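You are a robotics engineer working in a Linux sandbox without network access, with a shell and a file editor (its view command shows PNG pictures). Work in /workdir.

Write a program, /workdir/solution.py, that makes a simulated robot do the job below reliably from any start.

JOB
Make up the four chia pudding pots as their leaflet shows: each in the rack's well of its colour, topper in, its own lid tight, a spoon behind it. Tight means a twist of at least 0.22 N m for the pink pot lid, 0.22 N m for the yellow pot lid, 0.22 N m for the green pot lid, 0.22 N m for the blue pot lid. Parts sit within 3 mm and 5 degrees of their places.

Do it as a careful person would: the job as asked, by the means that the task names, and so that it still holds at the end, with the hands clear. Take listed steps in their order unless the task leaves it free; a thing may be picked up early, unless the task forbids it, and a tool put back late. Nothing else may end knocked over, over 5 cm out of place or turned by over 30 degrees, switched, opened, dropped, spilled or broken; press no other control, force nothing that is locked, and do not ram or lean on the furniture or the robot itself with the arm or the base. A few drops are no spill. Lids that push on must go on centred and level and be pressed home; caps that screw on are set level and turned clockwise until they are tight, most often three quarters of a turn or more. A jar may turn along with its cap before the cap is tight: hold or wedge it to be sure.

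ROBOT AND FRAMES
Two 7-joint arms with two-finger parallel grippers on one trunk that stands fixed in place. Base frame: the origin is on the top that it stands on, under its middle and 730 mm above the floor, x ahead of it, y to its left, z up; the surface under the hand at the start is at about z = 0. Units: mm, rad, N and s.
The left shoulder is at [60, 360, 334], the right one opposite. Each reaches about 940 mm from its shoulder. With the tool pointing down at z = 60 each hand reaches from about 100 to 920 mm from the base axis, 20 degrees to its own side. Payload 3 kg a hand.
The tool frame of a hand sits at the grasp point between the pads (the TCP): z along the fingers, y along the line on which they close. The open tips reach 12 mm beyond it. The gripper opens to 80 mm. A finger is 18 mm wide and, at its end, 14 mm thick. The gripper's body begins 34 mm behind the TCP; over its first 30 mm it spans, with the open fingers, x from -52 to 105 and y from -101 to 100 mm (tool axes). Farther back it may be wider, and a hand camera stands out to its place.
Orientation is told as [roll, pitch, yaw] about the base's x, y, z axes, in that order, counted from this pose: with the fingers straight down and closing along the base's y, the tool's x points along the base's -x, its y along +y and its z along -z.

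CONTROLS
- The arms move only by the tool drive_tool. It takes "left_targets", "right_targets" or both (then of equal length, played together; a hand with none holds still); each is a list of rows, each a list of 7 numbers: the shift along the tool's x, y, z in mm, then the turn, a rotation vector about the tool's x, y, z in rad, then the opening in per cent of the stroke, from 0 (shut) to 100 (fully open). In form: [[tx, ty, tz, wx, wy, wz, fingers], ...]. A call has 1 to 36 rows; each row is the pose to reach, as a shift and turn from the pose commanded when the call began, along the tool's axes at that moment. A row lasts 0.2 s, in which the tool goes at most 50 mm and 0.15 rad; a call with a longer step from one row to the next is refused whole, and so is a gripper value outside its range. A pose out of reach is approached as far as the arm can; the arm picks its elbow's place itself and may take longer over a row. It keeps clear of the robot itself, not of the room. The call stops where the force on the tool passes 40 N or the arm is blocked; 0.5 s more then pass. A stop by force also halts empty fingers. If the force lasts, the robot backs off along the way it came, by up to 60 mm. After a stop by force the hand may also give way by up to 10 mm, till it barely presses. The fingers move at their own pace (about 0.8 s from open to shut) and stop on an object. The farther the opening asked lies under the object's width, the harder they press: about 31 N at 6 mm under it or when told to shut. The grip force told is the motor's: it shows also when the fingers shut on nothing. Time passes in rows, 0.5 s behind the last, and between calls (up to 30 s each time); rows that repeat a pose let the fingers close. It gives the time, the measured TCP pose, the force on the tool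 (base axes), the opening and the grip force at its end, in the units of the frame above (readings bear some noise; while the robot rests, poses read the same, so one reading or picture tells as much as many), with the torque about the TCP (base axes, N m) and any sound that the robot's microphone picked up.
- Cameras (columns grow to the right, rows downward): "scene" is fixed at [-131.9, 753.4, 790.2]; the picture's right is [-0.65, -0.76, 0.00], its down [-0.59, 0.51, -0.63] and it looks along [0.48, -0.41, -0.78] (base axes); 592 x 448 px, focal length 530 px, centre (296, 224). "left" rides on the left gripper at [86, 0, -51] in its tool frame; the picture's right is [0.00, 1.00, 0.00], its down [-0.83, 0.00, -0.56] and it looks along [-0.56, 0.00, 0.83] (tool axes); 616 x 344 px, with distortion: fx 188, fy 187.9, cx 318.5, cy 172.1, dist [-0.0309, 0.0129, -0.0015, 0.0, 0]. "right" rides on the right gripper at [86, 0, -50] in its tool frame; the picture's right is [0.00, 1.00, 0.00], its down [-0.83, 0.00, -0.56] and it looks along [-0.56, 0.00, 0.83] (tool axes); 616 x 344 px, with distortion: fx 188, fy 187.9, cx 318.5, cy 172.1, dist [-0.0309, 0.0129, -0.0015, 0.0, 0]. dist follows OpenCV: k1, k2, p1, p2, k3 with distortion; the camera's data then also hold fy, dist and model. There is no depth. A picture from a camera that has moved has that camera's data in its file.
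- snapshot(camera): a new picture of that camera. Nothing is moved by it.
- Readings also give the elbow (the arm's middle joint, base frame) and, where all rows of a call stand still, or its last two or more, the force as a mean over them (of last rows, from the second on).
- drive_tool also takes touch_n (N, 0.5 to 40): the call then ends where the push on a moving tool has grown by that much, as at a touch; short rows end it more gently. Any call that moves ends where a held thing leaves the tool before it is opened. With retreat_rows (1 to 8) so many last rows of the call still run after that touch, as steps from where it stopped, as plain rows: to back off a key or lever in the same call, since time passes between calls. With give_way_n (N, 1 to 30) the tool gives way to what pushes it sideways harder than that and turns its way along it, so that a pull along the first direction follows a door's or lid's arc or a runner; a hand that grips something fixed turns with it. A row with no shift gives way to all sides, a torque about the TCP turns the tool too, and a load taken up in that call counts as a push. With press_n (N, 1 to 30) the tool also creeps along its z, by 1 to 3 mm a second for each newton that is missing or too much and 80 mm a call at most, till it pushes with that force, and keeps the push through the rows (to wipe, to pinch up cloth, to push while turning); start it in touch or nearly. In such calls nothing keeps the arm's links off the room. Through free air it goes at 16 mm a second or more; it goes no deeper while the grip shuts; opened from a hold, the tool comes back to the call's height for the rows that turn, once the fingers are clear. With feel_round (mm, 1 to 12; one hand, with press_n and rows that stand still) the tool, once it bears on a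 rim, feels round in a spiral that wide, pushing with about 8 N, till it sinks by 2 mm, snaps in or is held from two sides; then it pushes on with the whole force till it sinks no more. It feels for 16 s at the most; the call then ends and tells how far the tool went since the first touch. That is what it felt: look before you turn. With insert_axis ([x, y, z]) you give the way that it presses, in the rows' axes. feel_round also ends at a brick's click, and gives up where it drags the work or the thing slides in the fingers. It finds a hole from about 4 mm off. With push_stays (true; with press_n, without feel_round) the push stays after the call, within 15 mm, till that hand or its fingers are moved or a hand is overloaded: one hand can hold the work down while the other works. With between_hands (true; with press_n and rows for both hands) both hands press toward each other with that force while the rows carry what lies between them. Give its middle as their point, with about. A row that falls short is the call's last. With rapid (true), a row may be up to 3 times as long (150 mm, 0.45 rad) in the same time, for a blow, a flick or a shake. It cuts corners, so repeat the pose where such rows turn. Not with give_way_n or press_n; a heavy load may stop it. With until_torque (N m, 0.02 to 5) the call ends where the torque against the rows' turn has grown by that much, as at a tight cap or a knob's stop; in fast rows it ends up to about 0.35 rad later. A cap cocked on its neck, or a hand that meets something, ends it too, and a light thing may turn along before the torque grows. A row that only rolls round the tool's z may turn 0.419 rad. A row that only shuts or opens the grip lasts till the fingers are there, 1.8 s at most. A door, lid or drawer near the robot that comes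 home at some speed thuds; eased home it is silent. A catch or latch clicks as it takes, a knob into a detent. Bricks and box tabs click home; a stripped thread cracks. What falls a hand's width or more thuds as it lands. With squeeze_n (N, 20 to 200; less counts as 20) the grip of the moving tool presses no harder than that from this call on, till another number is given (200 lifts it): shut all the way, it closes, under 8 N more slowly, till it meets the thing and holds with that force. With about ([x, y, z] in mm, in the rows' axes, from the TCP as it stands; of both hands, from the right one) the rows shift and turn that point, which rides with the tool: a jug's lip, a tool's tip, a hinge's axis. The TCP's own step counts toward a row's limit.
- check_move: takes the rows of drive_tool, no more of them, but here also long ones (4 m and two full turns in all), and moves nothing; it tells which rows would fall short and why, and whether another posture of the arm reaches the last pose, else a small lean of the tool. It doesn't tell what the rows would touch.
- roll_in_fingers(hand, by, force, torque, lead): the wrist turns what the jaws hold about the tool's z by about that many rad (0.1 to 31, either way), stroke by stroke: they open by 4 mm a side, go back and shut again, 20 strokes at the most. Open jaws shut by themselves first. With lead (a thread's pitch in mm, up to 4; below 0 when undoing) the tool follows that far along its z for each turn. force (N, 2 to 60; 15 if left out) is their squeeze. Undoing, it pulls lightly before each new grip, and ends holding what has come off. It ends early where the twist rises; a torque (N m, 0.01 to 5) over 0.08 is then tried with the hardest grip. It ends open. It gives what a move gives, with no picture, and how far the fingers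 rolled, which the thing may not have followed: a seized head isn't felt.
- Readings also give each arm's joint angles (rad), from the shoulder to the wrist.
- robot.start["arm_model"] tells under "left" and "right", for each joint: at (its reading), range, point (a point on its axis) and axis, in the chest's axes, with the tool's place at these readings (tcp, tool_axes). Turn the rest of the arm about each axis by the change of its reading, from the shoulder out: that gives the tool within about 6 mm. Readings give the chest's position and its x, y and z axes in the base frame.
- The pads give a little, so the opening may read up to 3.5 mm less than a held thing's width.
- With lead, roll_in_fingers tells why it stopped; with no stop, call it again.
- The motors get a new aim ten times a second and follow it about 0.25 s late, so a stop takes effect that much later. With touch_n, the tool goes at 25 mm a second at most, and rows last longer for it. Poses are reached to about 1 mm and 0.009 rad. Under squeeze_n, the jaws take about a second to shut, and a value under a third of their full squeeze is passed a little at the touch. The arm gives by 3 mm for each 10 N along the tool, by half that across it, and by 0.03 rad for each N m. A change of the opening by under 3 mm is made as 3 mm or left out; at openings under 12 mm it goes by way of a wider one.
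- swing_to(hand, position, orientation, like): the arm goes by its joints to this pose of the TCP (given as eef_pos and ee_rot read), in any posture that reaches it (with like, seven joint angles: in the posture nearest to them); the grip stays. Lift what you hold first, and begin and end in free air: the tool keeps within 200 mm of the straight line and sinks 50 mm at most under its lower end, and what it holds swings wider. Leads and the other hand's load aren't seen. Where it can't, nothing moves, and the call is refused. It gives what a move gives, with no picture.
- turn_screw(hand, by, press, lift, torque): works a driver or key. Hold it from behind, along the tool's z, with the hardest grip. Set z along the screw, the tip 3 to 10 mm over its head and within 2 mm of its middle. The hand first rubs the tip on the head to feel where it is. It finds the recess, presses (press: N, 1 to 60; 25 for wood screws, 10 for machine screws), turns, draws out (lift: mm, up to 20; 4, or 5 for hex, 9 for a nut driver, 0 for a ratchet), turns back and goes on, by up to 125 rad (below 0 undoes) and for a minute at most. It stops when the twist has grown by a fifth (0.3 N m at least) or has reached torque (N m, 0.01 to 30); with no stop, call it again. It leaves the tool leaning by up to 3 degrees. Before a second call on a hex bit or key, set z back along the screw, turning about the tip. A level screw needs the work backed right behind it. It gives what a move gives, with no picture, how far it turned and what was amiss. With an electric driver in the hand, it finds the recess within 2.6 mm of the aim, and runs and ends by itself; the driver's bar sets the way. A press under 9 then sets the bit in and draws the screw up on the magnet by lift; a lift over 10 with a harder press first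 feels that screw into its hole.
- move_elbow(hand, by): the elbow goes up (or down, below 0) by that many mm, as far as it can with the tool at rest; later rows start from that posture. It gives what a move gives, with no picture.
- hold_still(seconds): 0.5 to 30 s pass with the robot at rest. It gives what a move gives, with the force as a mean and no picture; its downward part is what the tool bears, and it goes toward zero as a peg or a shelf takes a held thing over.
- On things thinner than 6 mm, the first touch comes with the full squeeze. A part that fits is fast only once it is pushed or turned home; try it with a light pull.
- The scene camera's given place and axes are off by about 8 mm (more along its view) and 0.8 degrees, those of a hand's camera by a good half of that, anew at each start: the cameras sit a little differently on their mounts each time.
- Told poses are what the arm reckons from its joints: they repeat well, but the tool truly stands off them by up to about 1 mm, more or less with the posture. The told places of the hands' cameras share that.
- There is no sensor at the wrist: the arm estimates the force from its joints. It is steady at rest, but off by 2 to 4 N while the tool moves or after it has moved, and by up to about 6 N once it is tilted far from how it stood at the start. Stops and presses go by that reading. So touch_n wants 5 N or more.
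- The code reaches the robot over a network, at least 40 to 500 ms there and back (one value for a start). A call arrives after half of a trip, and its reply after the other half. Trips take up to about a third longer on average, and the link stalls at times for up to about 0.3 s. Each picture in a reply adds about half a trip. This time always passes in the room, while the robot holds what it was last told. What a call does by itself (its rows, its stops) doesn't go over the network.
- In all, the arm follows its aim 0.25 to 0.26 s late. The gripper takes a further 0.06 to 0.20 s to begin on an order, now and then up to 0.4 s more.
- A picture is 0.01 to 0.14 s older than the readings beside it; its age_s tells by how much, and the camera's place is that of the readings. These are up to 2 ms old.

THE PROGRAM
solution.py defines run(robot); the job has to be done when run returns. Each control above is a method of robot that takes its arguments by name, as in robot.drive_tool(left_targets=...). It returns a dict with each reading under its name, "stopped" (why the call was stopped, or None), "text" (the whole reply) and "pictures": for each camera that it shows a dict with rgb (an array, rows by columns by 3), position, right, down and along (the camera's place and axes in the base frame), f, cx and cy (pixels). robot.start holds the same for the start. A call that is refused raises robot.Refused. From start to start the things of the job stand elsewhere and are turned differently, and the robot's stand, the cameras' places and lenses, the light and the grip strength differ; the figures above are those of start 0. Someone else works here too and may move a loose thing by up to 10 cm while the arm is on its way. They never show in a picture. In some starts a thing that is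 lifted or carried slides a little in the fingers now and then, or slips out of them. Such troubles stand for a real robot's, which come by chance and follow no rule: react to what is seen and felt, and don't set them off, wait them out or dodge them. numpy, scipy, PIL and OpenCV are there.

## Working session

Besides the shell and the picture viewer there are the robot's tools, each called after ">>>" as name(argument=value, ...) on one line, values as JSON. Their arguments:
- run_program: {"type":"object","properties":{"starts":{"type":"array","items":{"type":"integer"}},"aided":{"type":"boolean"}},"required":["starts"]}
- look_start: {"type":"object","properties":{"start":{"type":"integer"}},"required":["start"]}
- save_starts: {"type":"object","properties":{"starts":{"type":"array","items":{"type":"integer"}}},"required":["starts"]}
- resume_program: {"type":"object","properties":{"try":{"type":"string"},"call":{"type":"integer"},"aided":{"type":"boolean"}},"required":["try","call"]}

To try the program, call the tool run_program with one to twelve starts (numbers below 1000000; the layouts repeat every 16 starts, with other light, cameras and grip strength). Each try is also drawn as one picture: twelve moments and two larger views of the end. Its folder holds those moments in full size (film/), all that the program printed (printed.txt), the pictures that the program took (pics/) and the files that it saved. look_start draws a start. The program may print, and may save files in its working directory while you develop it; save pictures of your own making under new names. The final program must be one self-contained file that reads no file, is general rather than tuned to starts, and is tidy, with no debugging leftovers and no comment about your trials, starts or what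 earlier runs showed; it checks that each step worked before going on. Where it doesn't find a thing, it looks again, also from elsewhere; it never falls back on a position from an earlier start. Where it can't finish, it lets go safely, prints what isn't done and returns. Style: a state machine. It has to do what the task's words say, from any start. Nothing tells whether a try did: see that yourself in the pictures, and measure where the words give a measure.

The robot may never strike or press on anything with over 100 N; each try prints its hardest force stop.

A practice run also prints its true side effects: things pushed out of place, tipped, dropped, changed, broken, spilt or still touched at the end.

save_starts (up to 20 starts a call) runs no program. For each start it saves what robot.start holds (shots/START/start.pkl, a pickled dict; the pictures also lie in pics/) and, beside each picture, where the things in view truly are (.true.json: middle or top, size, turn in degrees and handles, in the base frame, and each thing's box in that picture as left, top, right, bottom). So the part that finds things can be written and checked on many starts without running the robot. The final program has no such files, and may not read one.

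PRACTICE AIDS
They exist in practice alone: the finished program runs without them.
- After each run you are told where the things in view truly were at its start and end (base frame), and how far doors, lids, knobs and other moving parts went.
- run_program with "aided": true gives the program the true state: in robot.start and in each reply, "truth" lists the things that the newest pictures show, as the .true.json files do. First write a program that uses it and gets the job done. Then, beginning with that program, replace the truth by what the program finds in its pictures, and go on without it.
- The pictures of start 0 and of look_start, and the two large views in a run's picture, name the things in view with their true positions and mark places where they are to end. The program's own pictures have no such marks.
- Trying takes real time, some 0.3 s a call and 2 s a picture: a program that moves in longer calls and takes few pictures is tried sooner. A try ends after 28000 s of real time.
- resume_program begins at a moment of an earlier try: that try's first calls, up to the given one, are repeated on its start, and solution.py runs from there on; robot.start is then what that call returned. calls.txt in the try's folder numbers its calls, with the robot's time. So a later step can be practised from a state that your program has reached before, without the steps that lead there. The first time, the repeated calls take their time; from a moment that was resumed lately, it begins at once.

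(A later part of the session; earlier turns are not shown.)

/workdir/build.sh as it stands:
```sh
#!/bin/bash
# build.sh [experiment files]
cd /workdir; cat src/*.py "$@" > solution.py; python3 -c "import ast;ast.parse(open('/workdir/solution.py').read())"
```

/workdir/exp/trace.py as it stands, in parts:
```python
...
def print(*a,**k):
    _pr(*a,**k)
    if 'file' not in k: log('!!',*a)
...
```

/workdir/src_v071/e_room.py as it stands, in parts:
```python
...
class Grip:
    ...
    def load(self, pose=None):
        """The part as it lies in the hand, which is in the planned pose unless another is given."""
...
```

```bash
cd /workdir; grep "RES" runs/078_start1084/log.txt | cut -c5-80
```

```text
start (102, -116, -14)
down (26, -119, -93)
held (27, -120, -93)
R0 0.57
cmd 0 at 0.2 L 0.15 R 0.58 (27, -120, -93)
cmd 4 at 4.1 L 0.06 R 0.69 (23, -120, -97)
cmd 8 at 8.1 L 0.10 R 0.67 (19, -120, -101)
cmd 10 at 10.4 L -0.02 R 0.62 (16, -120, -104)
cmd 12 at 12.2 L 0.00 R 0.59 (15, -120, -105)
cmd 13 at 13.2 L -0.07 R 0.63 (14, -120, -106)
cmd 14 at 14.2 L -0.03 R 0.58 (13, -120, -107)
cmd 15 at 15.2 L 0.00 R 0.62 (12, -120, -108)
cmd 16 at 16.2 L 0.05 R 0.54 (11, -120, -109)
cmd 17 at 17.5 L -0.06 R 0.60 (9, -120, -111)
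cmd 18 at 18.0 L 0.09 R 0.55 (9, -120, -111)
cmd 19 at 19.4 L 0.20 R 0.53 (7, -120, -113)
cmd 20 at 20.2 L 0.15 R 0.55 (7, -120, -113)
cmd 21 at 21.0 L 0.17 R 0.37 (6, -120, -114)
cmd 22 at 22.1 L 0.39 R 0.18 (5, -120, -115)
cmd 23 at 23.2 L 0.33 R 0.20 (5, -121, -116)
cmd 24 at 24.1 L 0.25 R 0.24 (4, -121, -117)
cmd 25 at 25.0 L 0.52 R 0.05 (3, -121, -118)
cmd 26 at 26.1 L 0.42 R 0.12 (2, -121, -119)
cmd 27 at 27.0 L 0.63 R -0.06 (1, -121, -120)
cmd 28 at 28.1 L 0.85 R -0.21 (1, -122, -121)
cmd 27 at 27.9 L 0.68 R -0.16 (0, -121, -121)
cmd 26 at 26.9 L 0.23 R 0.65 (0, -120, -120)
cmd 25 at 26.0 L -0.39 R 1.01 (0, -119, -119)
cmd 24 at 25.0 L -0.50 R 1.18 (1, -119, -118)
cmd 23 at 22.7 L -0.30 R 0.79 (3, -119, -116)
cmd 22 at 21.9 L -0.34 R 0.91 (4, -119, -115)
cmd 21 at 21.2 L -0.27 R 0.93 (6, -120, -114)
cmd 20 at 20.0 L -0.10 R 0.96 (7, -120, -113)
cmd 19 at 19.1 L -0.12 R 0.78 (8, -120, -112)
cmd 18 at 18.1 L 0.09 R 0.65 (9, -120, -111)
cmd 17 at 17.4 L 0.03 R 0.70 (9, -120, -111)
cmd 16 at 16.2 L -0.06 R 0.76 (11, -120, -109)
cmd 15 at 15.2 L -0.07 R 0.75 (12, -120, -108)
cmd 14 at 14.2 L -0.04 R 0.66 (13, -120, -107)
cmd 13 at 13.2 L -0.19 R 0.62 (14, -120, -106)
cmd 12 at 12.2 L -0.14 R 0.61 (15, -120, -105)
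cmd 11 at 11.2 L -0.16 R 0.53 (16, -120, -104)
cmd 10 at 10.2 L -0.09 R 0.62 (16, -120, -104)
cmd 9 at 9.2 L -0.02 R 0.50 (17, -120, -103)
cmd 8 at 8.2 L 0.02 R 0.46 (18, -120, -102)
cmd 7 at 7.2 L 0.05 R 0.57 (19, -120, -101)
```

```bash
cd /workdir; ./build.sh exp/trace.py; cat > dev/tight.py <<'EOF'
import sys,pickle,numpy as np
A=[]
for d in sys.argv[1:]:
    S=pickle.load(open(d+'/saved.pkl','rb')); out=[]
    for c in ('pink','yellow','green','blue'):
        def rel(r):
            T=r['truth']; T=T if isinstance(T,list) else T['things']
            g=lambda n:next((t for t in T if t['name']==n),None); l,p=g(c+' pot lid'),g(c+' pudding pot')
            return (l['yaw']-p['yaw'],l['centre'][2]) if l and p else None
        R=[x for r in S if r['truth'] and (x:=rel(r)) and 84<x[1]<93]
        on=[x[0] for x in R if x[1]>=91]; down=[x[0] for x in R if x[1]<=86]
        if on and down: t=np.mean([(on[-1]-x)%360+360 for x in down]); out.append('%.1f'%t); A.append(t)
        else: out.append('?')
    print(d[-4:],*out)
print(len(A),np.mean(A).round(2),np.std(A).round(2),np.sort(A)[:8].round(1))
EOF
```

```text
(no output)
```

>>> run_program(starts=[1091,1092,1093,1094,1095,1096,1097,1098,1099,1100,1101,1102], aided=true)

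```text
start 1091: the program ran to its end; ended at 2768 s after 1317 calls; force stops 0; side effects: none; picture: runs/079_start1091/film.png
truly, at the start (base frame, mm): white pot rack middle [323.0, 150.0, 20.0], turned -90.0 degrees; pink pudding pot middle [320.0, -150.0, 39.0], turned -79.0 degrees; strawberry topper middle [115.0, -89.0, 13.0], turned -64.0 degrees; bamboo spoon middle [457.0, 176.0, 20.0], turned 89.0 degrees; yellow pudding pot middle [478.0, 306.0, 39.0], turned -102.0 degrees; granola topper middle [164.0, 242.0, 13.0], turned -110.0 degrees; bamboo spoon middle [457.0, 130.0, 20.0], turned 89.0 degrees; green pudding pot middle [326.0, 476.0, 39.0], turned 101.0 degrees; strawberry topper middle [201.0, 332.0, 13.0], turned -74.0 degrees; bamboo spoon middle [456.0, 84.0, 20.0], turned 89.0 degrees; blue pudding pot middle [460.0, -54.0, 39.0], turned -94.0 degrees; granola topper middle [384.0, -67.0, 13.0], turned -101.0 degrees; bamboo spoon middle [456.0, 38.0, 20.0], turned 89.0 degrees; pink pot lid middle [193.0, 431.0, 14.0], turned -27.0 degrees; yellow pot lid middle [230.0, -91.0, 14.0], turned -54.0 degrees; green pot lid middle [514.0, -184.0, 14.0], turned -111.0 degrees
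truly, at the end (base frame, mm): white pot rack middle [322.0, 149.0, 20.0], turned -90.0 degrees; pink pudding pot middle [307.0, 278.0, 45.0], turned -175.0 degrees; strawberry topper middle [308.0, 106.0, 84.0], turned -123.0 degrees; bamboo spoon middle [363.0, 192.0, 66.0], turned 90.0 degrees; yellow pudding pot middle [307.0, 192.0, 45.0], turned 15.0 degrees; granola topper middle [343.0, 59.0, 67.0], turned -59.0 degrees; bamboo spoon middle [457.0, 130.0, 20.0], turned 89.0 degrees; green pudding pot middle [307.0, 106.0, 45.0], turned -68.0 degrees; strawberry topper middle [307.0, 278.0, 84.0], turned -72.0 degrees; bamboo spoon middle [456.0, 84.0, 20.0], turned 89.0 degrees; blue pudding pot middle [319.0, 35.0, 48.0], turned -102.0 degrees; granola topper middle [306.0, 192.0, 84.0], turned 167.0 degrees; bamboo spoon middle [363.0, 278.0, 66.0], turned 90.0 degrees; pink pot lid middle [307.0, 278.0, 86.0], turned -132.0 degrees; yellow pot lid middle [307.0, 192.0, 86.0], turned 85.0 degrees; green pot lid middle [307.0, 106.0, 86.0], turned 33.0 degrees
pink pot in its well: the fingers closed to 0 mm instead of on the pink pot
pink lid tight: the pink lid has not come down tight
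blue lid on: the part has not been found
blue lid on: the part has not been found
blue lid on: the part has not been found
blue lid on: the part has not been found
spoon behind the green pot: no hand can take the spoon
spoon behind the green pot: no hand can take the spoon
spoon behind the green pot: no hand can take the spoon
spoon behind the green pot: no hand can take the spoon
spoon behind the green pot: no hand can take the spoon
topper in the blue pot: the part has not been found
Looking round: the granola topper is not where it was
Looking round: the granola topper is not where it was
Not done: spoon behind the green pot; spoon facing the green pot; topper in the blue pot; blue lid on; blue lid tight; spoon behind the blue pot; spoon facing the blue pot

start 1092: the program ran to its end; ended at 1598 s after 788 calls; force stops 0; side effects: none; picture: runs/079_start1092/film.png
truly, at the start (base frame, mm): white pot rack middle [323.0, 350.0, 20.0], turned -90.0 degrees; pink pudding pot middle [392.0, 34.0, 39.0], turned -29.0 degrees; bamboo spoon middle [460.0, 412.0, 20.0], turned 92.0 degrees; yellow pudding pot middle [484.0, 493.0, 39.0], turned -86.0 degrees; granola topper middle [128.0, 526.0, 13.0], turned -92.0 degrees; bamboo spoon middle [461.0, 366.0, 20.0], turned 92.0 degrees; green pudding pot middle [341.0, 666.0, 39.0], turned -91.0 degrees; strawberry topper middle [363.0, 590.0, 13.0], turned -66.0 degrees; bamboo spoon middle [463.0, 320.0, 20.0], turned 92.0 degrees; blue pudding pot middle [444.0, 184.0, 39.0], turned -60.0 degrees; granola topper middle [353.0, 135.0, 13.0], turned -93.0 degrees; bamboo spoon middle [464.0, 274.0, 20.0], turned 92.0 degrees; pink pot lid middle [152.0, 626.0, 14.0], turned -82.0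 degrees; yellow pot lid middle [185.0, 243.0, 14.0], turned -100.0 degrees; green pot lid middle [499.0, 51.0, 14.0], turned -70.0 degrees; blue pot lid middle [548.0, 645.0, 14.0], turned -94.0 degrees
truly, at the end (base frame, mm): white pot rack middle [325.0, 351.0, 20.0], turned -90.0 degrees; pink pudding pot middle [309.0, 481.0, 45.0], turned 63.0 degrees; strawberry topper middle [311.0, 308.0, 84.0], turned 78.0 degrees; bamboo spoon middle [364.0, 481.0, 66.0], turned 91.0 degrees; yellow pudding pot middle [309.0, 395.0, 45.0], turned 7.0 degrees; granola topper middle [312.0, 222.0, 84.0], turned 83.0 degrees; bamboo spoon middle [365.0, 394.0, 66.0], turned 91.0 degrees; green pudding pot middle [311.0, 309.0, 45.0], turned 71.0 degrees; strawberry topper middle [309.0, 481.0, 84.0], turned -134.0 degrees; bamboo spoon middle [365.0, 309.0, 66.0], turned 91.0 degrees; blue pudding pot middle [311.0, 222.0, 45.0], turned 165.0 degrees; granola topper middle [309.0, 394.0, 84.0], turned -101.0 degrees; bamboo spoon middle [366.0, 223.0, 66.0], turned 91.0 degrees; pink pot lid middle [309.0, 481.0, 86.0], turned 93.0 degrees; yellow pot lid middle [309.0, 395.0, 86.0], turned 125.0 degrees; green pot lid middle [311.0, 309.0, 86.0], turned -54.0 degrees
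green lid on: the left arm was stopped on its way (stopped in row 4 (left hand): the held thing left the tool; the commanded pose is now the measured one)
All four pots are made up.

start 1093: the program ran to its end; ended at 1629 s after 726 calls; force stops 0; side effects: none; picture: runs/079_start1093/film.png
truly, at the start (base frame, mm): white pot rack middle [323.0, 50.0, 20.0], turned -90.0 degrees; pink pudding pot middle [360.0, -259.0, 39.0], turned -105.0 degrees; strawberry topper middle [154.0, -242.0, 13.0], turned -107.0 degrees; bamboo spoon middle [467.0, 124.0, 20.0], turned 83.0 degrees; yellow pudding pot middle [494.0, 216.0, 39.0], turned -113.0 degrees; granola topper middle [186.0, 226.0, 13.0], turned -123.0 degrees; bamboo spoon middle [461.0, 79.0, 20.0], turned 83.0 degrees; green pudding pot middle [347.0, 357.0, 39.0], turned -94.0 degrees; strawberry topper middle [324.0, 285.0, 13.0], turned -90.0 degrees; bamboo spoon middle [456.0, 33.0, 20.0], turned 83.0 degrees; blue pudding pot middle [424.0, -115.0, 39.0], turned -67.0 degrees; granola topper middle [330.0, -174.0, 13.0], turned -86.0 degrees; bamboo spoon middle [450.0, -12.0, 20.0], turned 83.0 degrees; pink pot lid middle [233.0, 368.0, 14.0], turned -80.0 degrees; yellow pot lid middle [219.0, -96.0, 14.0], turned -97.0 degrees; green pot lid middle [552.0, -267.0, 14.0], turned -115.0 degrees
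truly, at the end (base frame, mm): white pot rack middle [326.0, 51.0, 20.0], turned -90.0 degrees; pink pudding pot middle [310.0, 180.0, 45.0], turned 151.0 degrees; strawberry topper middle [311.0, 8.0, 84.0], turned -178.0 degrees; bamboo spoon middle [366.0, -78.0, 66.0], turned 90.0 degrees; yellow pudding pot middle [310.0, 94.0, 45.0], turned -175.0 degrees; granola topper middle [312.0, -79.0, 84.0], turned 160.0 degrees; bamboo spoon middle [366.0, 7.0, 66.0], turned 90.0 degrees; green pudding pot middle [311.0, 8.0, 45.0], turned 150.0 degrees; strawberry topper middle [310.0, 180.0, 84.0], turned -131.0 degrees; bamboo spoon middle [366.0, 94.0, 66.0], turned 90.0 degrees; blue pudding pot middle [312.0, -79.0, 45.0], turned -143.0 degrees; granola topper middle [311.0, 94.0, 84.0], turned -148.0 degrees; bamboo spoon middle [366.0, 181.0, 66.0], turned 90.0 degrees; pink pot lid middle [310.0, 180.0, 86.0], turned 82.0 degrees; yellow pot lid middle [310.0, 94.0, 86.0], turned 153.0 degrees; green pot lid middle [311.0, 8.0, 86.0], turned 137.0 degrees
pink pot in its well: the fingers closed to 0 mm instead of on the pink pot
All four pots are made up.

start 1094: the program ran to its end; ended at 1399 s after 703 calls; force stops 1, the hardest at 41 N; side effects: none; picture: runs/079_start1094/film.png
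truly, at the start (base frame, mm): white pot rack middle [314.0, 152.0, 20.0], turned -91.0 degrees; pink pudding pot middle [346.0, -153.0, 39.0], turned -79.0 degrees; strawberry topper middle [169.0, -140.0, 13.0], turned 91.0 degrees; bamboo spoon middle [473.0, 204.0, 20.0], turned 88.0 degrees; yellow pudding pot middle [491.0, 304.0, 39.0], turned -74.0 degrees; granola topper middle [181.0, 267.0, 13.0], turned -94.0 degrees; bamboo spoon middle [471.0, 158.0, 20.0], turned 88.0 degrees; green pudding pot middle [393.0, 454.0, 39.0], turned -62.0 degrees; strawberry topper middle [313.0, 403.0, 13.0], turned -90.0 degrees; bamboo spoon middle [469.0, 112.0, 20.0], turned 88.0 degrees; blue pudding pot middle [501.0, -45.0, 39.0], turned -92.0 degrees; granola topper middle [330.0, -73.0, 13.0], turned -92.0 degrees; bamboo spoon middle [467.0, 66.0, 20.0], turned 88.0 degrees; pink pot lid middle [212.0, 469.0, 14.0], turned -92.0 degrees; yellow pot lid middle [164.0, -46.0, 14.0], turned -73.0 degrees; green pot lid middle [477.0, -152.0, 14.0], turned -85.0 degrees
truly, at the end (base frame, mm): white pot rack middle [318.0, 153.0, 20.0], turned -91.0 degrees; pink pudding pot middle [306.0, 282.0, 45.0], turned 95.0 degrees; strawberry topper middle [303.0, 110.0, 84.0], turned 16.0 degrees; bamboo spoon middle [357.0, 109.0, 66.0], turned 89.0 degrees; yellow pudding pot middle [304.0, 197.0, 45.0], turned -14.0 degrees; granola topper middle [300.0, 24.0, 84.0], turned -164.0 degrees; bamboo spoon middle [359.0, 196.0, 66.0], turned 89.0 degrees; green pudding pot middle [302.0, 110.0, 45.0], turned 163.0 degrees; strawberry topper middle [306.0, 282.0, 84.0], turned 122.0 degrees; bamboo spoon middle [355.0, 24.0, 66.0], turned 89.0 degrees; blue pudding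 pot middle [300.0, 24.0, 45.0], turned 159.0 degrees; granola topper middle [304.0, 197.0, 84.0], turned -73.0 degrees; bamboo spoon middle [361.0, 281.0, 66.0], turned 88.0 degrees; pink pot lid middle [306.0, 282.0, 86.0], turned -17.0 degrees; yellow pot lid middle [304.0, 197.0, 86.0], turned 80.0 degrees; green pot lid middle [302.0, 110.0, 86.0], turned 142.0 degrees
All four pots are made up.

start 1095: the program ran to its end; ended at 1471 s after 765 calls; force stops 0; side effects: none; picture: runs/079_start1095/film.png
truly, at the start (base frame, mm): white pot rack middle [273.0, 100.0, 20.0], turned -90.0 degrees; pink pudding pot middle [271.0, -204.0, 39.0], turned -111.0 degrees; strawberry topper middle [89.0, -203.0, 13.0], turned -65.0 degrees; bamboo spoon middle [421.0, 191.0, 20.0], turned 87.0 degrees; yellow pudding pot middle [407.0, 286.0, 39.0], turned -120.0 degrees; granola topper middle [72.0, 212.0, 13.0], turned -61.0 degrees; bamboo spoon middle [419.0, 145.0, 20.0], turned 87.0 degrees; green pudding pot middle [306.0, 407.0, 39.0], turned -61.0 degrees; strawberry topper middle [165.0, 243.0, 13.0], turned -76.0 degrees; bamboo spoon middle [416.0, 99.0, 20.0], turned 87.0 degrees; blue pudding pot middle [436.0, -60.0, 39.0], turned -120.0 degrees; granola topper middle [313.0, -120.0, 13.0], turned -86.0 degrees; bamboo spoon middle [414.0, 53.0, 20.0], turned 87.0 degrees; pink pot lid middle [180.0, 381.0, 14.0], turned -90.0 degrees; yellow pot lid middle [106.0, -8.0, 14.0], turned -90.0 degrees; green pot lid middle [473.0, -194.0, 14.0], turned -71.0 degrees
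truly, at the end (base frame, mm): white pot rack middle [275.0, 101.0, 20.0], turned -90.0 degrees; pink pudding pot middle [260.0, 231.0, 45.0], turned 84.0 degrees; strawberry topper middle [260.0, 59.0, 84.0], turned -145.0 degrees; bamboo spoon middle [315.0, 230.0, 66.0], turned 89.0 degrees; yellow pudding pot middle [259.0, 145.0, 45.0], turned 120.0 degrees; granola topper middle [260.0, -28.0, 84.0], turned -122.0 degrees; bamboo spoon middle [315.0, 144.0, 66.0], turned 90.0 degrees; green pudding pot middle [260.0, 59.0, 45.0], turned 171.0 degrees; strawberry topper middle [261.0, 231.0, 84.0], turned 158.0 degrees; bamboo spoon middle [315.0, 59.0, 66.0], turned 90.0 degrees; blue pudding pot middle [260.0, -28.0, 45.0], turned 129.0 degrees; granola topper middle [260.0, 146.0, 84.0], turned -166.0 degrees; bamboo spoon middle [315.0, -27.0, 66.0], turned 90.0 degrees; pink pot lid middle [260.0, 231.0, 86.0], turned 58.0 degrees; yellow pot lid middle [259.0, 145.0, 86.0], turned 171.0 degrees; green pot lid middle [260.0, 59.0, 86.0], turned 173.0 degrees
All four pots are made up.

start 1096: the program ran to its end; ended at 1428 s after 679 calls; force stops 0; side effects: none; picture: runs/079_start1096/film.png
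truly, at the start (base frame, mm): white pot rack middle [323.0, 250.0, 20.0], turned -90.0 degrees; pink pudding pot middle [333.0, -55.0, 39.0], turned -93.0 degrees; strawberry topper middle [139.0, -22.0, 13.0], turned -114.0 degrees; bamboo spoon middle [464.0, 313.0, 20.0], turned 89.0 degrees; yellow pudding pot middle [499.0, 389.0, 39.0], turned -93.0 degrees; granola topper middle [209.0, 349.0, 13.0], turned -27.0 degrees; bamboo spoon middle [463.0, 267.0, 20.0], turned 89.0 degrees; green pudding pot middle [427.0, 444.0, 39.0], turned -93.0 degrees; strawberry topper middle [343.0, 480.0, 13.0], turned -103.0 degrees; bamboo spoon middle [463.0, 221.0, 20.0], turned 89.0 degrees; blue pudding pot middle [453.0, 60.0, 39.0], turned -117.0 degrees; granola topper middle [365.0, 27.0, 13.0], turned -86.0 degrees; bamboo spoon middle [462.0, 175.0, 20.0], turned 89.0 degrees; yellow pot lid middle [195.0, 131.0, 14.0], turned -103.0 degrees; green pot lid middle [548.0, -56.0, 14.0], turned -83.0 degrees; blue pot lid middle [520.0, 567.0, 14.0], turned -63.0 degrees
truly, at the end (base frame, mm): white pot rack middle [328.0, 250.0, 20.0], turned -90.0 degrees; pink pudding pot middle [314.0, 380.0, 45.0], turned 37.0 degrees; strawberry topper middle [313.0, 207.0, 84.0], turned 128.0 degrees; bamboo spoon middle [369.0, 294.0, 66.0], turned 90.0 degrees; granola topper middle [313.0, 122.0, 84.0], turned 25.0 degrees; bamboo spoon middle [370.0, 379.0, 66.0], turned 89.0 degrees; strawberry topper middle [314.0, 380.0, 84.0], turned 149.0 degrees; bamboo spoon middle [368.0, 207.0, 66.0], turned 90.0 degrees; blue pudding pot middle [313.0, 121.0, 45.0], turned 173.0 degrees; granola topper middle [314.0, 294.0, 84.0], turned -147.0 degrees; bamboo spoon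 middle [368.0, 121.0, 66.0], turned 90.0 degrees; pink pot lid middle [314.0, 380.0, 86.0], turned -138.0 degrees; yellow pot lid middle [314.0, 294.0, 86.0], turned 58.0 degrees; green pot lid middle [312.0, 207.0, 86.0], turned 63.0 degrees; blue pot lid middle [313.0, 121.0, 86.0], turned 32.0 degrees; grey spoon comb middle [448.0, 245.0, 10.0], turned -91.0 degrees
All four pots are made up.

start 1097: the program ran to its end; ended at 1543 s after 703 calls; force stops 1, the hardest at 40 N; side effects: none; picture: runs/079_start1097/film.png
truly, at the start (base frame, mm): white pot rack middle [323.0, 350.0, 20.0], turned -90.0 degrees; pink pudding pot middle [393.0, 56.0, 39.0], turned -93.0 degrees; bamboo spoon middle [467.0, 411.0, 20.0], turned 90.0 degrees; yellow pudding pot middle [473.0, 572.0, 39.0], turned -122.0 degrees; granola topper middle [161.0, 510.0, 13.0], turned -113.0 degrees; bamboo spoon middle [467.0, 365.0, 20.0], turned 90.0 degrees; green pudding pot middle [327.0, 662.0, 39.0], turned -92.0 degrees; strawberry topper middle [321.0, 572.0, 13.0], turned -73.0 degrees; bamboo spoon middle [467.0, 319.0, 20.0], turned 90.0 degrees; blue pudding pot middle [492.0, 148.0, 39.0], turned -75.0 degrees; granola topper middle [332.0, 136.0, 13.0], turned -86.0 degrees; bamboo spoon middle [467.0, 273.0, 20.0], turned 90.0 degrees; pink pot lid middle [176.0, 628.0, 14.0], turned 97.0 degrees; yellow pot lid middle [184.0, 216.0, 14.0], turned -72.0 degrees; green pot lid middle [555.0, 43.0, 14.0], turned -69.0 degrees; blue pot lid middle [481.0, 669.0, 14.0], turned -71.0 degrees
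truly, at the end (base frame, mm): white pot rack middle [327.0, 353.0, 20.0], turned -90.0 degrees; pink pudding pot middle [312.0, 483.0, 45.0], turned -84.0 degrees; strawberry topper middle [313.0, 310.0, 84.0], turned 144.0 degrees; bamboo spoon middle [367.0, 482.0, 66.0], turned 90.0 degrees; yellow pudding pot middle [312.0, 396.0, 45.0], turned 137.0 degrees; granola topper middle [312.0, 224.0, 84.0], turned 93.0 degrees; bamboo spoon middle [367.0, 396.0, 66.0], turned 90.0 degrees; green pudding pot middle [312.0, 310.0, 45.0], turned 87.0 degrees; strawberry topper middle [312.0, 482.0, 84.0], turned 165.0 degrees; bamboo spoon middle [367.0, 224.0, 66.0], turned 90.0 degrees; blue pudding pot middle [312.0, 225.0, 45.0], turned 20.0 degrees; granola topper middle [312.0, 397.0, 84.0], turned -29.0 degrees; bamboo spoon middle [367.0, 310.0, 66.0], turned 91.0 degrees; pink pot lid middle [312.0, 483.0, 86.0], turned -123.0 degrees; yellow pot lid middle [312.0, 396.0, 86.0], turned -171.0 degrees; green pot lid middle [312.0, 310.0, 86.0], turned -157.0 degrees
All four pots are made up.

start 1098: the program ran to its end; ended at 1385 s after 738 calls; force stops 0; side effects: none; picture: runs/079_start1098/film.png
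truly, at the start (base frame, mm): white pot rack middle [323.0, 350.0, 20.0], turned -90.0 degrees; pink pudding pot middle [345.0, 40.0, 39.0], turned -95.0 degrees; strawberry topper middle [141.0, 47.0, 13.0], turned 139.0 degrees; bamboo spoon middle [468.0, 425.0, 20.0], turned 86.0 degrees; yellow pudding pot middle [500.0, 568.0, 39.0], turned -99.0 degrees; granola topper middle [174.0, 485.0, 13.0], turned -77.0 degrees; bamboo spoon middle [465.0, 379.0, 20.0], turned 86.0 degrees; green pudding pot middle [365.0, 651.0, 39.0], turned -70.0 degrees; strawberry topper middle [232.0, 578.0, 13.0], turned -88.0 degrees; bamboo spoon middle [463.0, 334.0, 20.0], turned 86.0 degrees; blue pudding pot middle [462.0, 134.0, 39.0], turned -60.0 degrees; granola topper middle [361.0, 118.0, 13.0], turned -88.0 degrees; bamboo spoon middle [460.0, 288.0, 20.0], turned 86.0 degrees; pink pot lid middle [117.0, 635.0, 14.0], turned -112.0 degrees; yellow pot lid middle [127.0, 205.0, 14.0], turned -118.0 degrees; green pot lid middle [554.0, 29.0, 14.0], turned -93.0 degrees
truly, at the end (base frame, mm): white pot rack middle [324.0, 351.0, 20.0], turned -90.0 degrees; pink pudding pot middle [308.0, 481.0, 45.0], turned -34.0 degrees; strawberry topper middle [310.0, 309.0, 84.0], turned 82.0 degrees; bamboo spoon middle [365.0, 223.0, 66.0], turned 91.0 degrees; yellow pudding pot middle [309.0, 395.0, 45.0], turned -10.0 degrees; granola topper middle [310.0, 223.0, 84.0], turned 76.0 degrees; bamboo spoon middle [364.0, 309.0, 66.0], turned 91.0 degrees; green pudding pot middle [310.0, 309.0, 45.0], turned -176.0 degrees; strawberry topper middle [308.0, 481.0, 84.0], turned 164.0 degrees; bamboo spoon middle [364.0, 395.0, 66.0], turned 91.0 degrees; blue pudding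 pot middle [310.0, 223.0, 45.0], turned -161.0 degrees; granola topper middle [309.0, 395.0, 84.0], turned -120.0 degrees; bamboo spoon middle [363.0, 481.0, 66.0], turned 91.0 degrees; pink pot lid middle [308.0, 481.0, 86.0], turned 40.0 degrees; yellow pot lid middle [309.0, 395.0, 86.0], turned 62.0 degrees; green pot lid middle [310.0, 309.0, 86.0], turned -117.0 degrees
yellow pot in its well: the fingers closed to 0 mm instead of on the yellow pot
All four pots are made up.

start 1099: the program ran to its end; ended at 1522 s after 787 calls; force stops 0; side effects: none; picture: runs/079_start1099/film.png
truly, at the start (base frame, mm): white pot rack middle [323.0, 50.0, 20.0], turned -90.0 degrees; pink pudding pot middle [399.0, -269.0, 39.0], turned -103.0 degrees; strawberry topper middle [299.0, -242.0, 13.0], turned -85.0 degrees; bamboo spoon middle [452.0, 131.0, 20.0], turned 91.0 degrees; yellow pudding pot middle [483.0, 208.0, 39.0], turned -77.0 degrees; granola topper middle [214.0, 127.0, 13.0], turned -107.0 degrees; bamboo spoon middle [453.0, 85.0, 20.0], turned 91.0 degrees; green pudding pot middle [306.0, 354.0, 39.0], turned 125.0 degrees; strawberry topper middle [370.0, 268.0, 13.0], turned -77.0 degrees; bamboo spoon middle [454.0, 39.0, 20.0], turned 91.0 degrees; blue pudding pot middle [441.0, -111.0, 39.0], turned -83.0 degrees; granola topper middle [336.0, -167.0, 13.0], turned -87.0 degrees; bamboo spoon middle [454.0, -7.0, 20.0], turned 91.0 degrees; pink pot lid middle [180.0, 259.0, 14.0], turned 25.0 degrees; yellow pot lid middle [185.0, -93.0, 14.0], turned -70.0 degrees; green pot lid middle [482.0, -194.0, 14.0], turned -88.0 degrees
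truly, at the end (base frame, mm): white pot rack middle [325.0, 49.0, 20.0], turned -90.0 degrees; pink pudding pot middle [311.0, 178.0, 45.0], turned -121.0 degrees; strawberry topper middle [311.0, 7.0, 84.0], turned -129.0 degrees; bamboo spoon middle [366.0, 91.0, 66.0], turned 90.0 degrees; yellow pudding pot middle [311.0, 92.0, 45.0], turned 106.0 degrees; granola topper middle [311.0, 92.0, 84.0], turned 64.0 degrees; bamboo spoon middle [365.0, 177.0, 66.0], turned 90.0 degrees; green pudding pot middle [311.0, 6.0, 45.0], turned 21.0 degrees; strawberry topper middle [311.0, 179.0, 84.0], turned -86.0 degrees; bamboo spoon middle [366.0, -81.0, 66.0], turned 90.0 degrees; blue pudding pot middle [311.0, -81.0, 45.0], turned 179.0 degrees; granola topper middle [311.0, -81.0, 84.0], turned -119.0 degrees; bamboo spoon middle [366.0, 6.0, 66.0], turned 91.0 degrees; pink pot lid middle [311.0, 178.0, 86.0], turned -105.0 degrees; yellow pot lid middle [311.0, 92.0, 86.0], turned 35.0 degrees; green pot lid middle [311.0, 6.0, 86.0], turned 162.0 degrees
pink pot in its well: the fingers met something beside the pink pot
topper in the yellow pot: the left arm was stopped on its way (stopped in row 4 (left hand): the held thing left the tool; the commanded pose is now the measured one)
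All four pots are made up.

start 1100: the program ran to its end; ended at 1702 s after 794 calls; force stops 1, the hardest at 43 N; side effects: none; picture: runs/079_start1100/film.png
truly, at the start (base frame, mm): white pot rack middle [336.0, 51.0, 20.0], turned -90.0 degrees; pink pudding pot middle [381.0, -257.0, 39.0], turned -86.0 degrees; strawberry topper middle [133.0, -224.0, 13.0], turned -61.0 degrees; bamboo spoon middle [471.0, 119.0, 20.0], turned 90.0 degrees; yellow pudding pot middle [483.0, 253.0, 39.0], turned -95.0 degrees; granola topper middle [184.0, 194.0, 13.0], turned -105.0 degrees; bamboo spoon middle [471.0, 73.0, 20.0], turned 90.0 degrees; green pudding pot middle [347.0, 352.0, 39.0], turned -102.0 degrees; strawberry topper middle [329.0, 271.0, 13.0], turned -79.0 degrees; bamboo spoon middle [471.0, 27.0, 20.0], turned 90.0 degrees; blue pudding pot middle [462.0, -135.0, 39.0], turned -97.0 degrees; granola topper middle [319.0, -165.0, 13.0], turned -95.0 degrees; bamboo spoon middle [471.0, -19.0, 20.0], turned 90.0 degrees; pink pot lid middle [193.0, 352.0, 14.0], turned -54.0 degrees; yellow pot lid middle [206.0, -96.0, 14.0], turned 174.0 degrees; green pot lid middle [504.0, -256.0, 14.0], turned -96.0 degrees
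truly, at the end (base frame, mm): white pot rack middle [343.0, 51.0, 20.0], turned -91.0 degrees; pink pudding pot middle [331.0, 180.0, 45.0], turned 171.0 degrees; strawberry topper middle [326.0, 8.0, 84.0], turned -141.0 degrees; bamboo spoon middle [385.0, 179.0, 66.0], turned 89.0 degrees; yellow pudding pot middle [328.0, 95.0, 45.0], turned -104.0 degrees; granola topper middle [326.0, -78.0, 84.0], turned -113.0 degrees; bamboo spoon middle [384.0, 94.0, 66.0], turned 89.0 degrees; green pudding pot middle [326.0, 8.0, 45.0], turned 8.0 degrees; strawberry topper middle [330.0, 181.0, 84.0], turned 128.0 degrees; bamboo spoon middle [383.0, 7.0, 66.0], turned 89.0 degrees; blue pudding pot middle [326.0, -78.0, 45.0], turned -163.0 degrees; granola topper middle [328.0, 95.0, 84.0], turned 146.0 degrees; bamboo spoon middle [381.0, -79.0, 66.0], turned 89.0 degrees; pink pot lid middle [331.0, 180.0, 86.0], turned -175.0 degrees; yellow pot lid middle [328.0, 95.0, 86.0], turned 18.0 degrees; green pot lid middle [326.0, 8.0, 86.0], turned 141.0 degrees
green lid on: the right arm was stopped on its way (stopped in row 4 (right hand): the held thing left the tool; the commanded pose is now the measured one)
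blue lid on: the left arm was stopped on its way (stopped in row 9 (left hand): the held thing left the tool; the commanded pose is now the measured one)
All four pots are made up.

start 1101: the program ran to its end; ended at 1503 s after 686 calls; force stops 0; side effects: none; picture: runs/079_start1101/film.png
truly, at the start (base frame, mm): white pot rack middle [334.0, 347.0, 20.0], turned -90.0 degrees; pink pudding pot middle [330.0, 36.0, 39.0], turned -97.0 degrees; bamboo spoon middle [470.0, 419.0, 20.0], turned 90.0 degrees; yellow pudding pot middle [457.0, 559.0, 39.0], turned -106.0 degrees; granola topper middle [114.0, 486.0, 13.0], turned -91.0 degrees; bamboo spoon middle [470.0, 373.0, 20.0], turned 90.0 degrees; green pudding pot middle [365.0, 673.0, 39.0], turned -68.0 degrees; strawberry topper middle [363.0, 576.0, 13.0], turned 120.0 degrees; bamboo spoon middle [470.0, 327.0, 20.0], turned 90.0 degrees; blue pudding pot middle [488.0, 185.0, 39.0], turned -116.0 degrees; granola topper middle [397.0, 117.0, 13.0], turned -175.0 degrees; bamboo spoon middle [470.0, 281.0, 20.0], turned 90.0 degrees; pink pot lid middle [217.0, 541.0, 14.0], turned -28.0 degrees; yellow pot lid middle [185.0, 162.0, 14.0], turned -79.0 degrees; green pot lid middle [498.0, 11.0, 14.0], turned 98.0 degrees; blue pot lid middle [544.0, 618.0, 14.0], turned -95.0 degrees
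truly, at the end (base frame, mm): white pot rack middle [334.0, 349.0, 20.0], turned -90.0 degrees; pink pudding pot middle [320.0, 478.0, 45.0], turned -50.0 degrees; strawberry topper middle [319.0, 306.0, 84.0], turned -180.0 degrees; bamboo spoon middle [375.0, 392.0, 66.0], turned 90.0 degrees; yellow pudding pot middle [320.0, 393.0, 45.0], turned 61.0 degrees; granola topper middle [319.0, 220.0, 84.0], turned 91.0 degrees; bamboo spoon middle [376.0, 478.0, 66.0], turned 90.0 degrees; green pudding pot middle [320.0, 306.0, 45.0], turned -76.0 degrees; strawberry topper middle [320.0, 478.0, 84.0], turned 38.0 degrees; bamboo spoon middle [374.0, 306.0, 66.0], turned 90.0 degrees; blue pudding pot middle [318.0, 220.0, 45.0], turned -25.0 degrees; granola topper middle [320.0, 392.0, 84.0], turned 153.0 degrees; bamboo spoon middle [374.0, 220.0, 66.0], turned 90.0 degrees; pink pot lid middle [320.0, 478.0, 86.0], turned 133.0 degrees; yellow pot lid middle [320.0, 393.0, 86.0], turned -148.0 degrees; green pot lid middle [320.0, 306.0, 86.0], turned -108.0 degrees
All four pots are made up.

start 1102: the program ran to its end; ended at 1603 s after 757 calls; force stops 0; side effects: none; picture: runs/079_start1102/film.png
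truly, at the start (base frame, mm): white pot rack middle [323.0, 350.0, 20.0], turned -90.0 degrees; pink pudding pot middle [331.0, 32.0, 39.0], turned -91.0 degrees; bamboo spoon middle [456.0, 421.0, 20.0], turned 91.0 degrees; yellow pudding pot middle [464.0, 571.0, 39.0], turned -64.0 degrees; granola topper middle [180.0, 489.0, 13.0], turned -67.0 degrees; bamboo spoon middle [457.0, 375.0, 20.0], turned 91.0 degrees; green pudding pot middle [368.0, 661.0, 39.0], turned -68.0 degrees; strawberry topper middle [209.0, 572.0, 13.0], turned -88.0 degrees; bamboo spoon middle [458.0, 329.0, 20.0], turned 91.0 degrees; blue pudding pot middle [457.0, 195.0, 39.0], turned -102.0 degrees; granola topper middle [330.0, 110.0, 13.0], turned -73.0 degrees; bamboo spoon middle [458.0, 283.0, 20.0], turned 91.0 degrees; pink pot lid middle [141.0, 664.0, 14.0], turned -64.0 degrees; green pot lid middle [524.0, 76.0, 14.0], turned -30.0 degrees; blue pot lid middle [486.0, 658.0, 14.0], turned -76.0 degrees; silver pole middle [413.0, -60.0, 80.0], turned -90.0 degrees
truly, at the end (base frame, mm): white pot rack middle [322.0, 356.0, 20.0], turned -91.0 degrees; pink pudding pot middle [308.0, 486.0, 45.0], turned 166.0 degrees; strawberry topper middle [308.0, 486.0, 84.0], turned -83.0 degrees; bamboo spoon middle [364.0, 485.0, 66.0], turned 90.0 degrees; yellow pudding pot middle [308.0, 400.0, 45.0], turned -178.0 degrees; granola topper middle [306.0, 227.0, 84.0], turned 82.0 degrees; bamboo spoon middle [363.0, 399.0, 66.0], turned 90.0 degrees; green pudding pot middle [306.0, 314.0, 45.0], turned -68.0 degrees; strawberry topper middle [307.0, 314.0, 84.0], turned 103.0 degrees; bamboo spoon middle [363.0, 225.0, 66.0], turned 89.0 degrees; blue pudding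 pot middle [306.0, 227.0, 45.0], turned 157.0 degrees; granola topper middle [308.0, 400.0, 84.0], turned -68.0 degrees; bamboo spoon middle [362.0, 313.0, 66.0], turned 90.0 degrees; pink pot lid middle [308.0, 486.0, 86.0], turned 78.0 degrees; yellow pot lid middle [308.0, 400.0, 86.0], turned -155.0 degrees; green pot lid middle [306.0, 314.0, 86.0], turned -148.0 degrees
pink lid on: the hand cannot bring the pink lid to its place
All four pots are made up.
```

```bash
cd /workdir; python3 dev/tight.py runs/079_start* | tail -30; cat tr.sh sl.sh lg.sh; ls runs/079_start1091
```

```text
1091 443.0 447.1 457.0 ?
1092 447.6 456.9 458.0 ?
1093 457.2 438.0 457.2 ?
1094 458.0 458.0 457.0 ?
1095 440.0 457.0 434.8 ?
1096 457.0 458.2 456.3 ?
1097 447.0 457.1 457.0 ?
1098 457.0 434.0 457.0 ?
1099 456.2 457.0 444.1 ?
1100 458.0 457.4 456.3 ?
1101 456.1 456.0 458.0 ?
1102 437.0 458.0 457.3 ?
36 452.74 7.6 [434.  434.8 437.  438.  440.  443.  444.1 447. ]
#!/bin/bash
# tr.sh rundir [before] : the log lines that lead to each trouble
grep -v "check\|fit near\|move_elbow" $1/log.txt | awk '/^#/ && !/touch|press|STOP|SOUND| pic / {next} {print}' | sed 's/STOP stopped in row \([0-9]*\) ([a-z]* hand): the \([a-z]*\) .*/STOP \2/' | grep -B${2:-7} "^!!" | cut -c1-${W:-135}
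#!/bin/bash
# sl.sh rundir : the log of the stray handling
grep -v "check\|fit \|move_elbow\| pic " $1/log.txt | awk '/^#/ && !/STOP|SOUND/ {next} {print}' | sed 's/STOP stopped in row \([0-9]*\) ([a-z]* hand): the \([a-z]*\) .*/STOP \2/' | awk '/^== /{f=($2~/stand_up|hand_over|lay_down|release|set_down|look_round/)} f||/^!!|^DROP/' | grep -v "^== \(stand_up\|look_round\|release\)" | cut -c1-${W:-150}
#!/bin/bash
# lg.sh rundir [from-pattern]
d=${1:-$(ls -d /workdir/runs/* | tail -1)}
sed -n "/${2:-^STATE}/,\$p" $d/log.txt | grep -v "check\|fit near\| pic \|move_elbow" | awk '/^#/ && !/touch|press|STOP|SOUND/ {next} {print}' | sed 's/STOP stopped in row \([0-9]*\) ([a-z]* hand): the \([a-z]*\) .*/STOP \2/' | cut -c1-${W:-140}
calls.txt
film
film.png
fits.pkl
log.txt
pics
printed.txt
saved.pkl
solution.py
states.pkl
world.pkl
```

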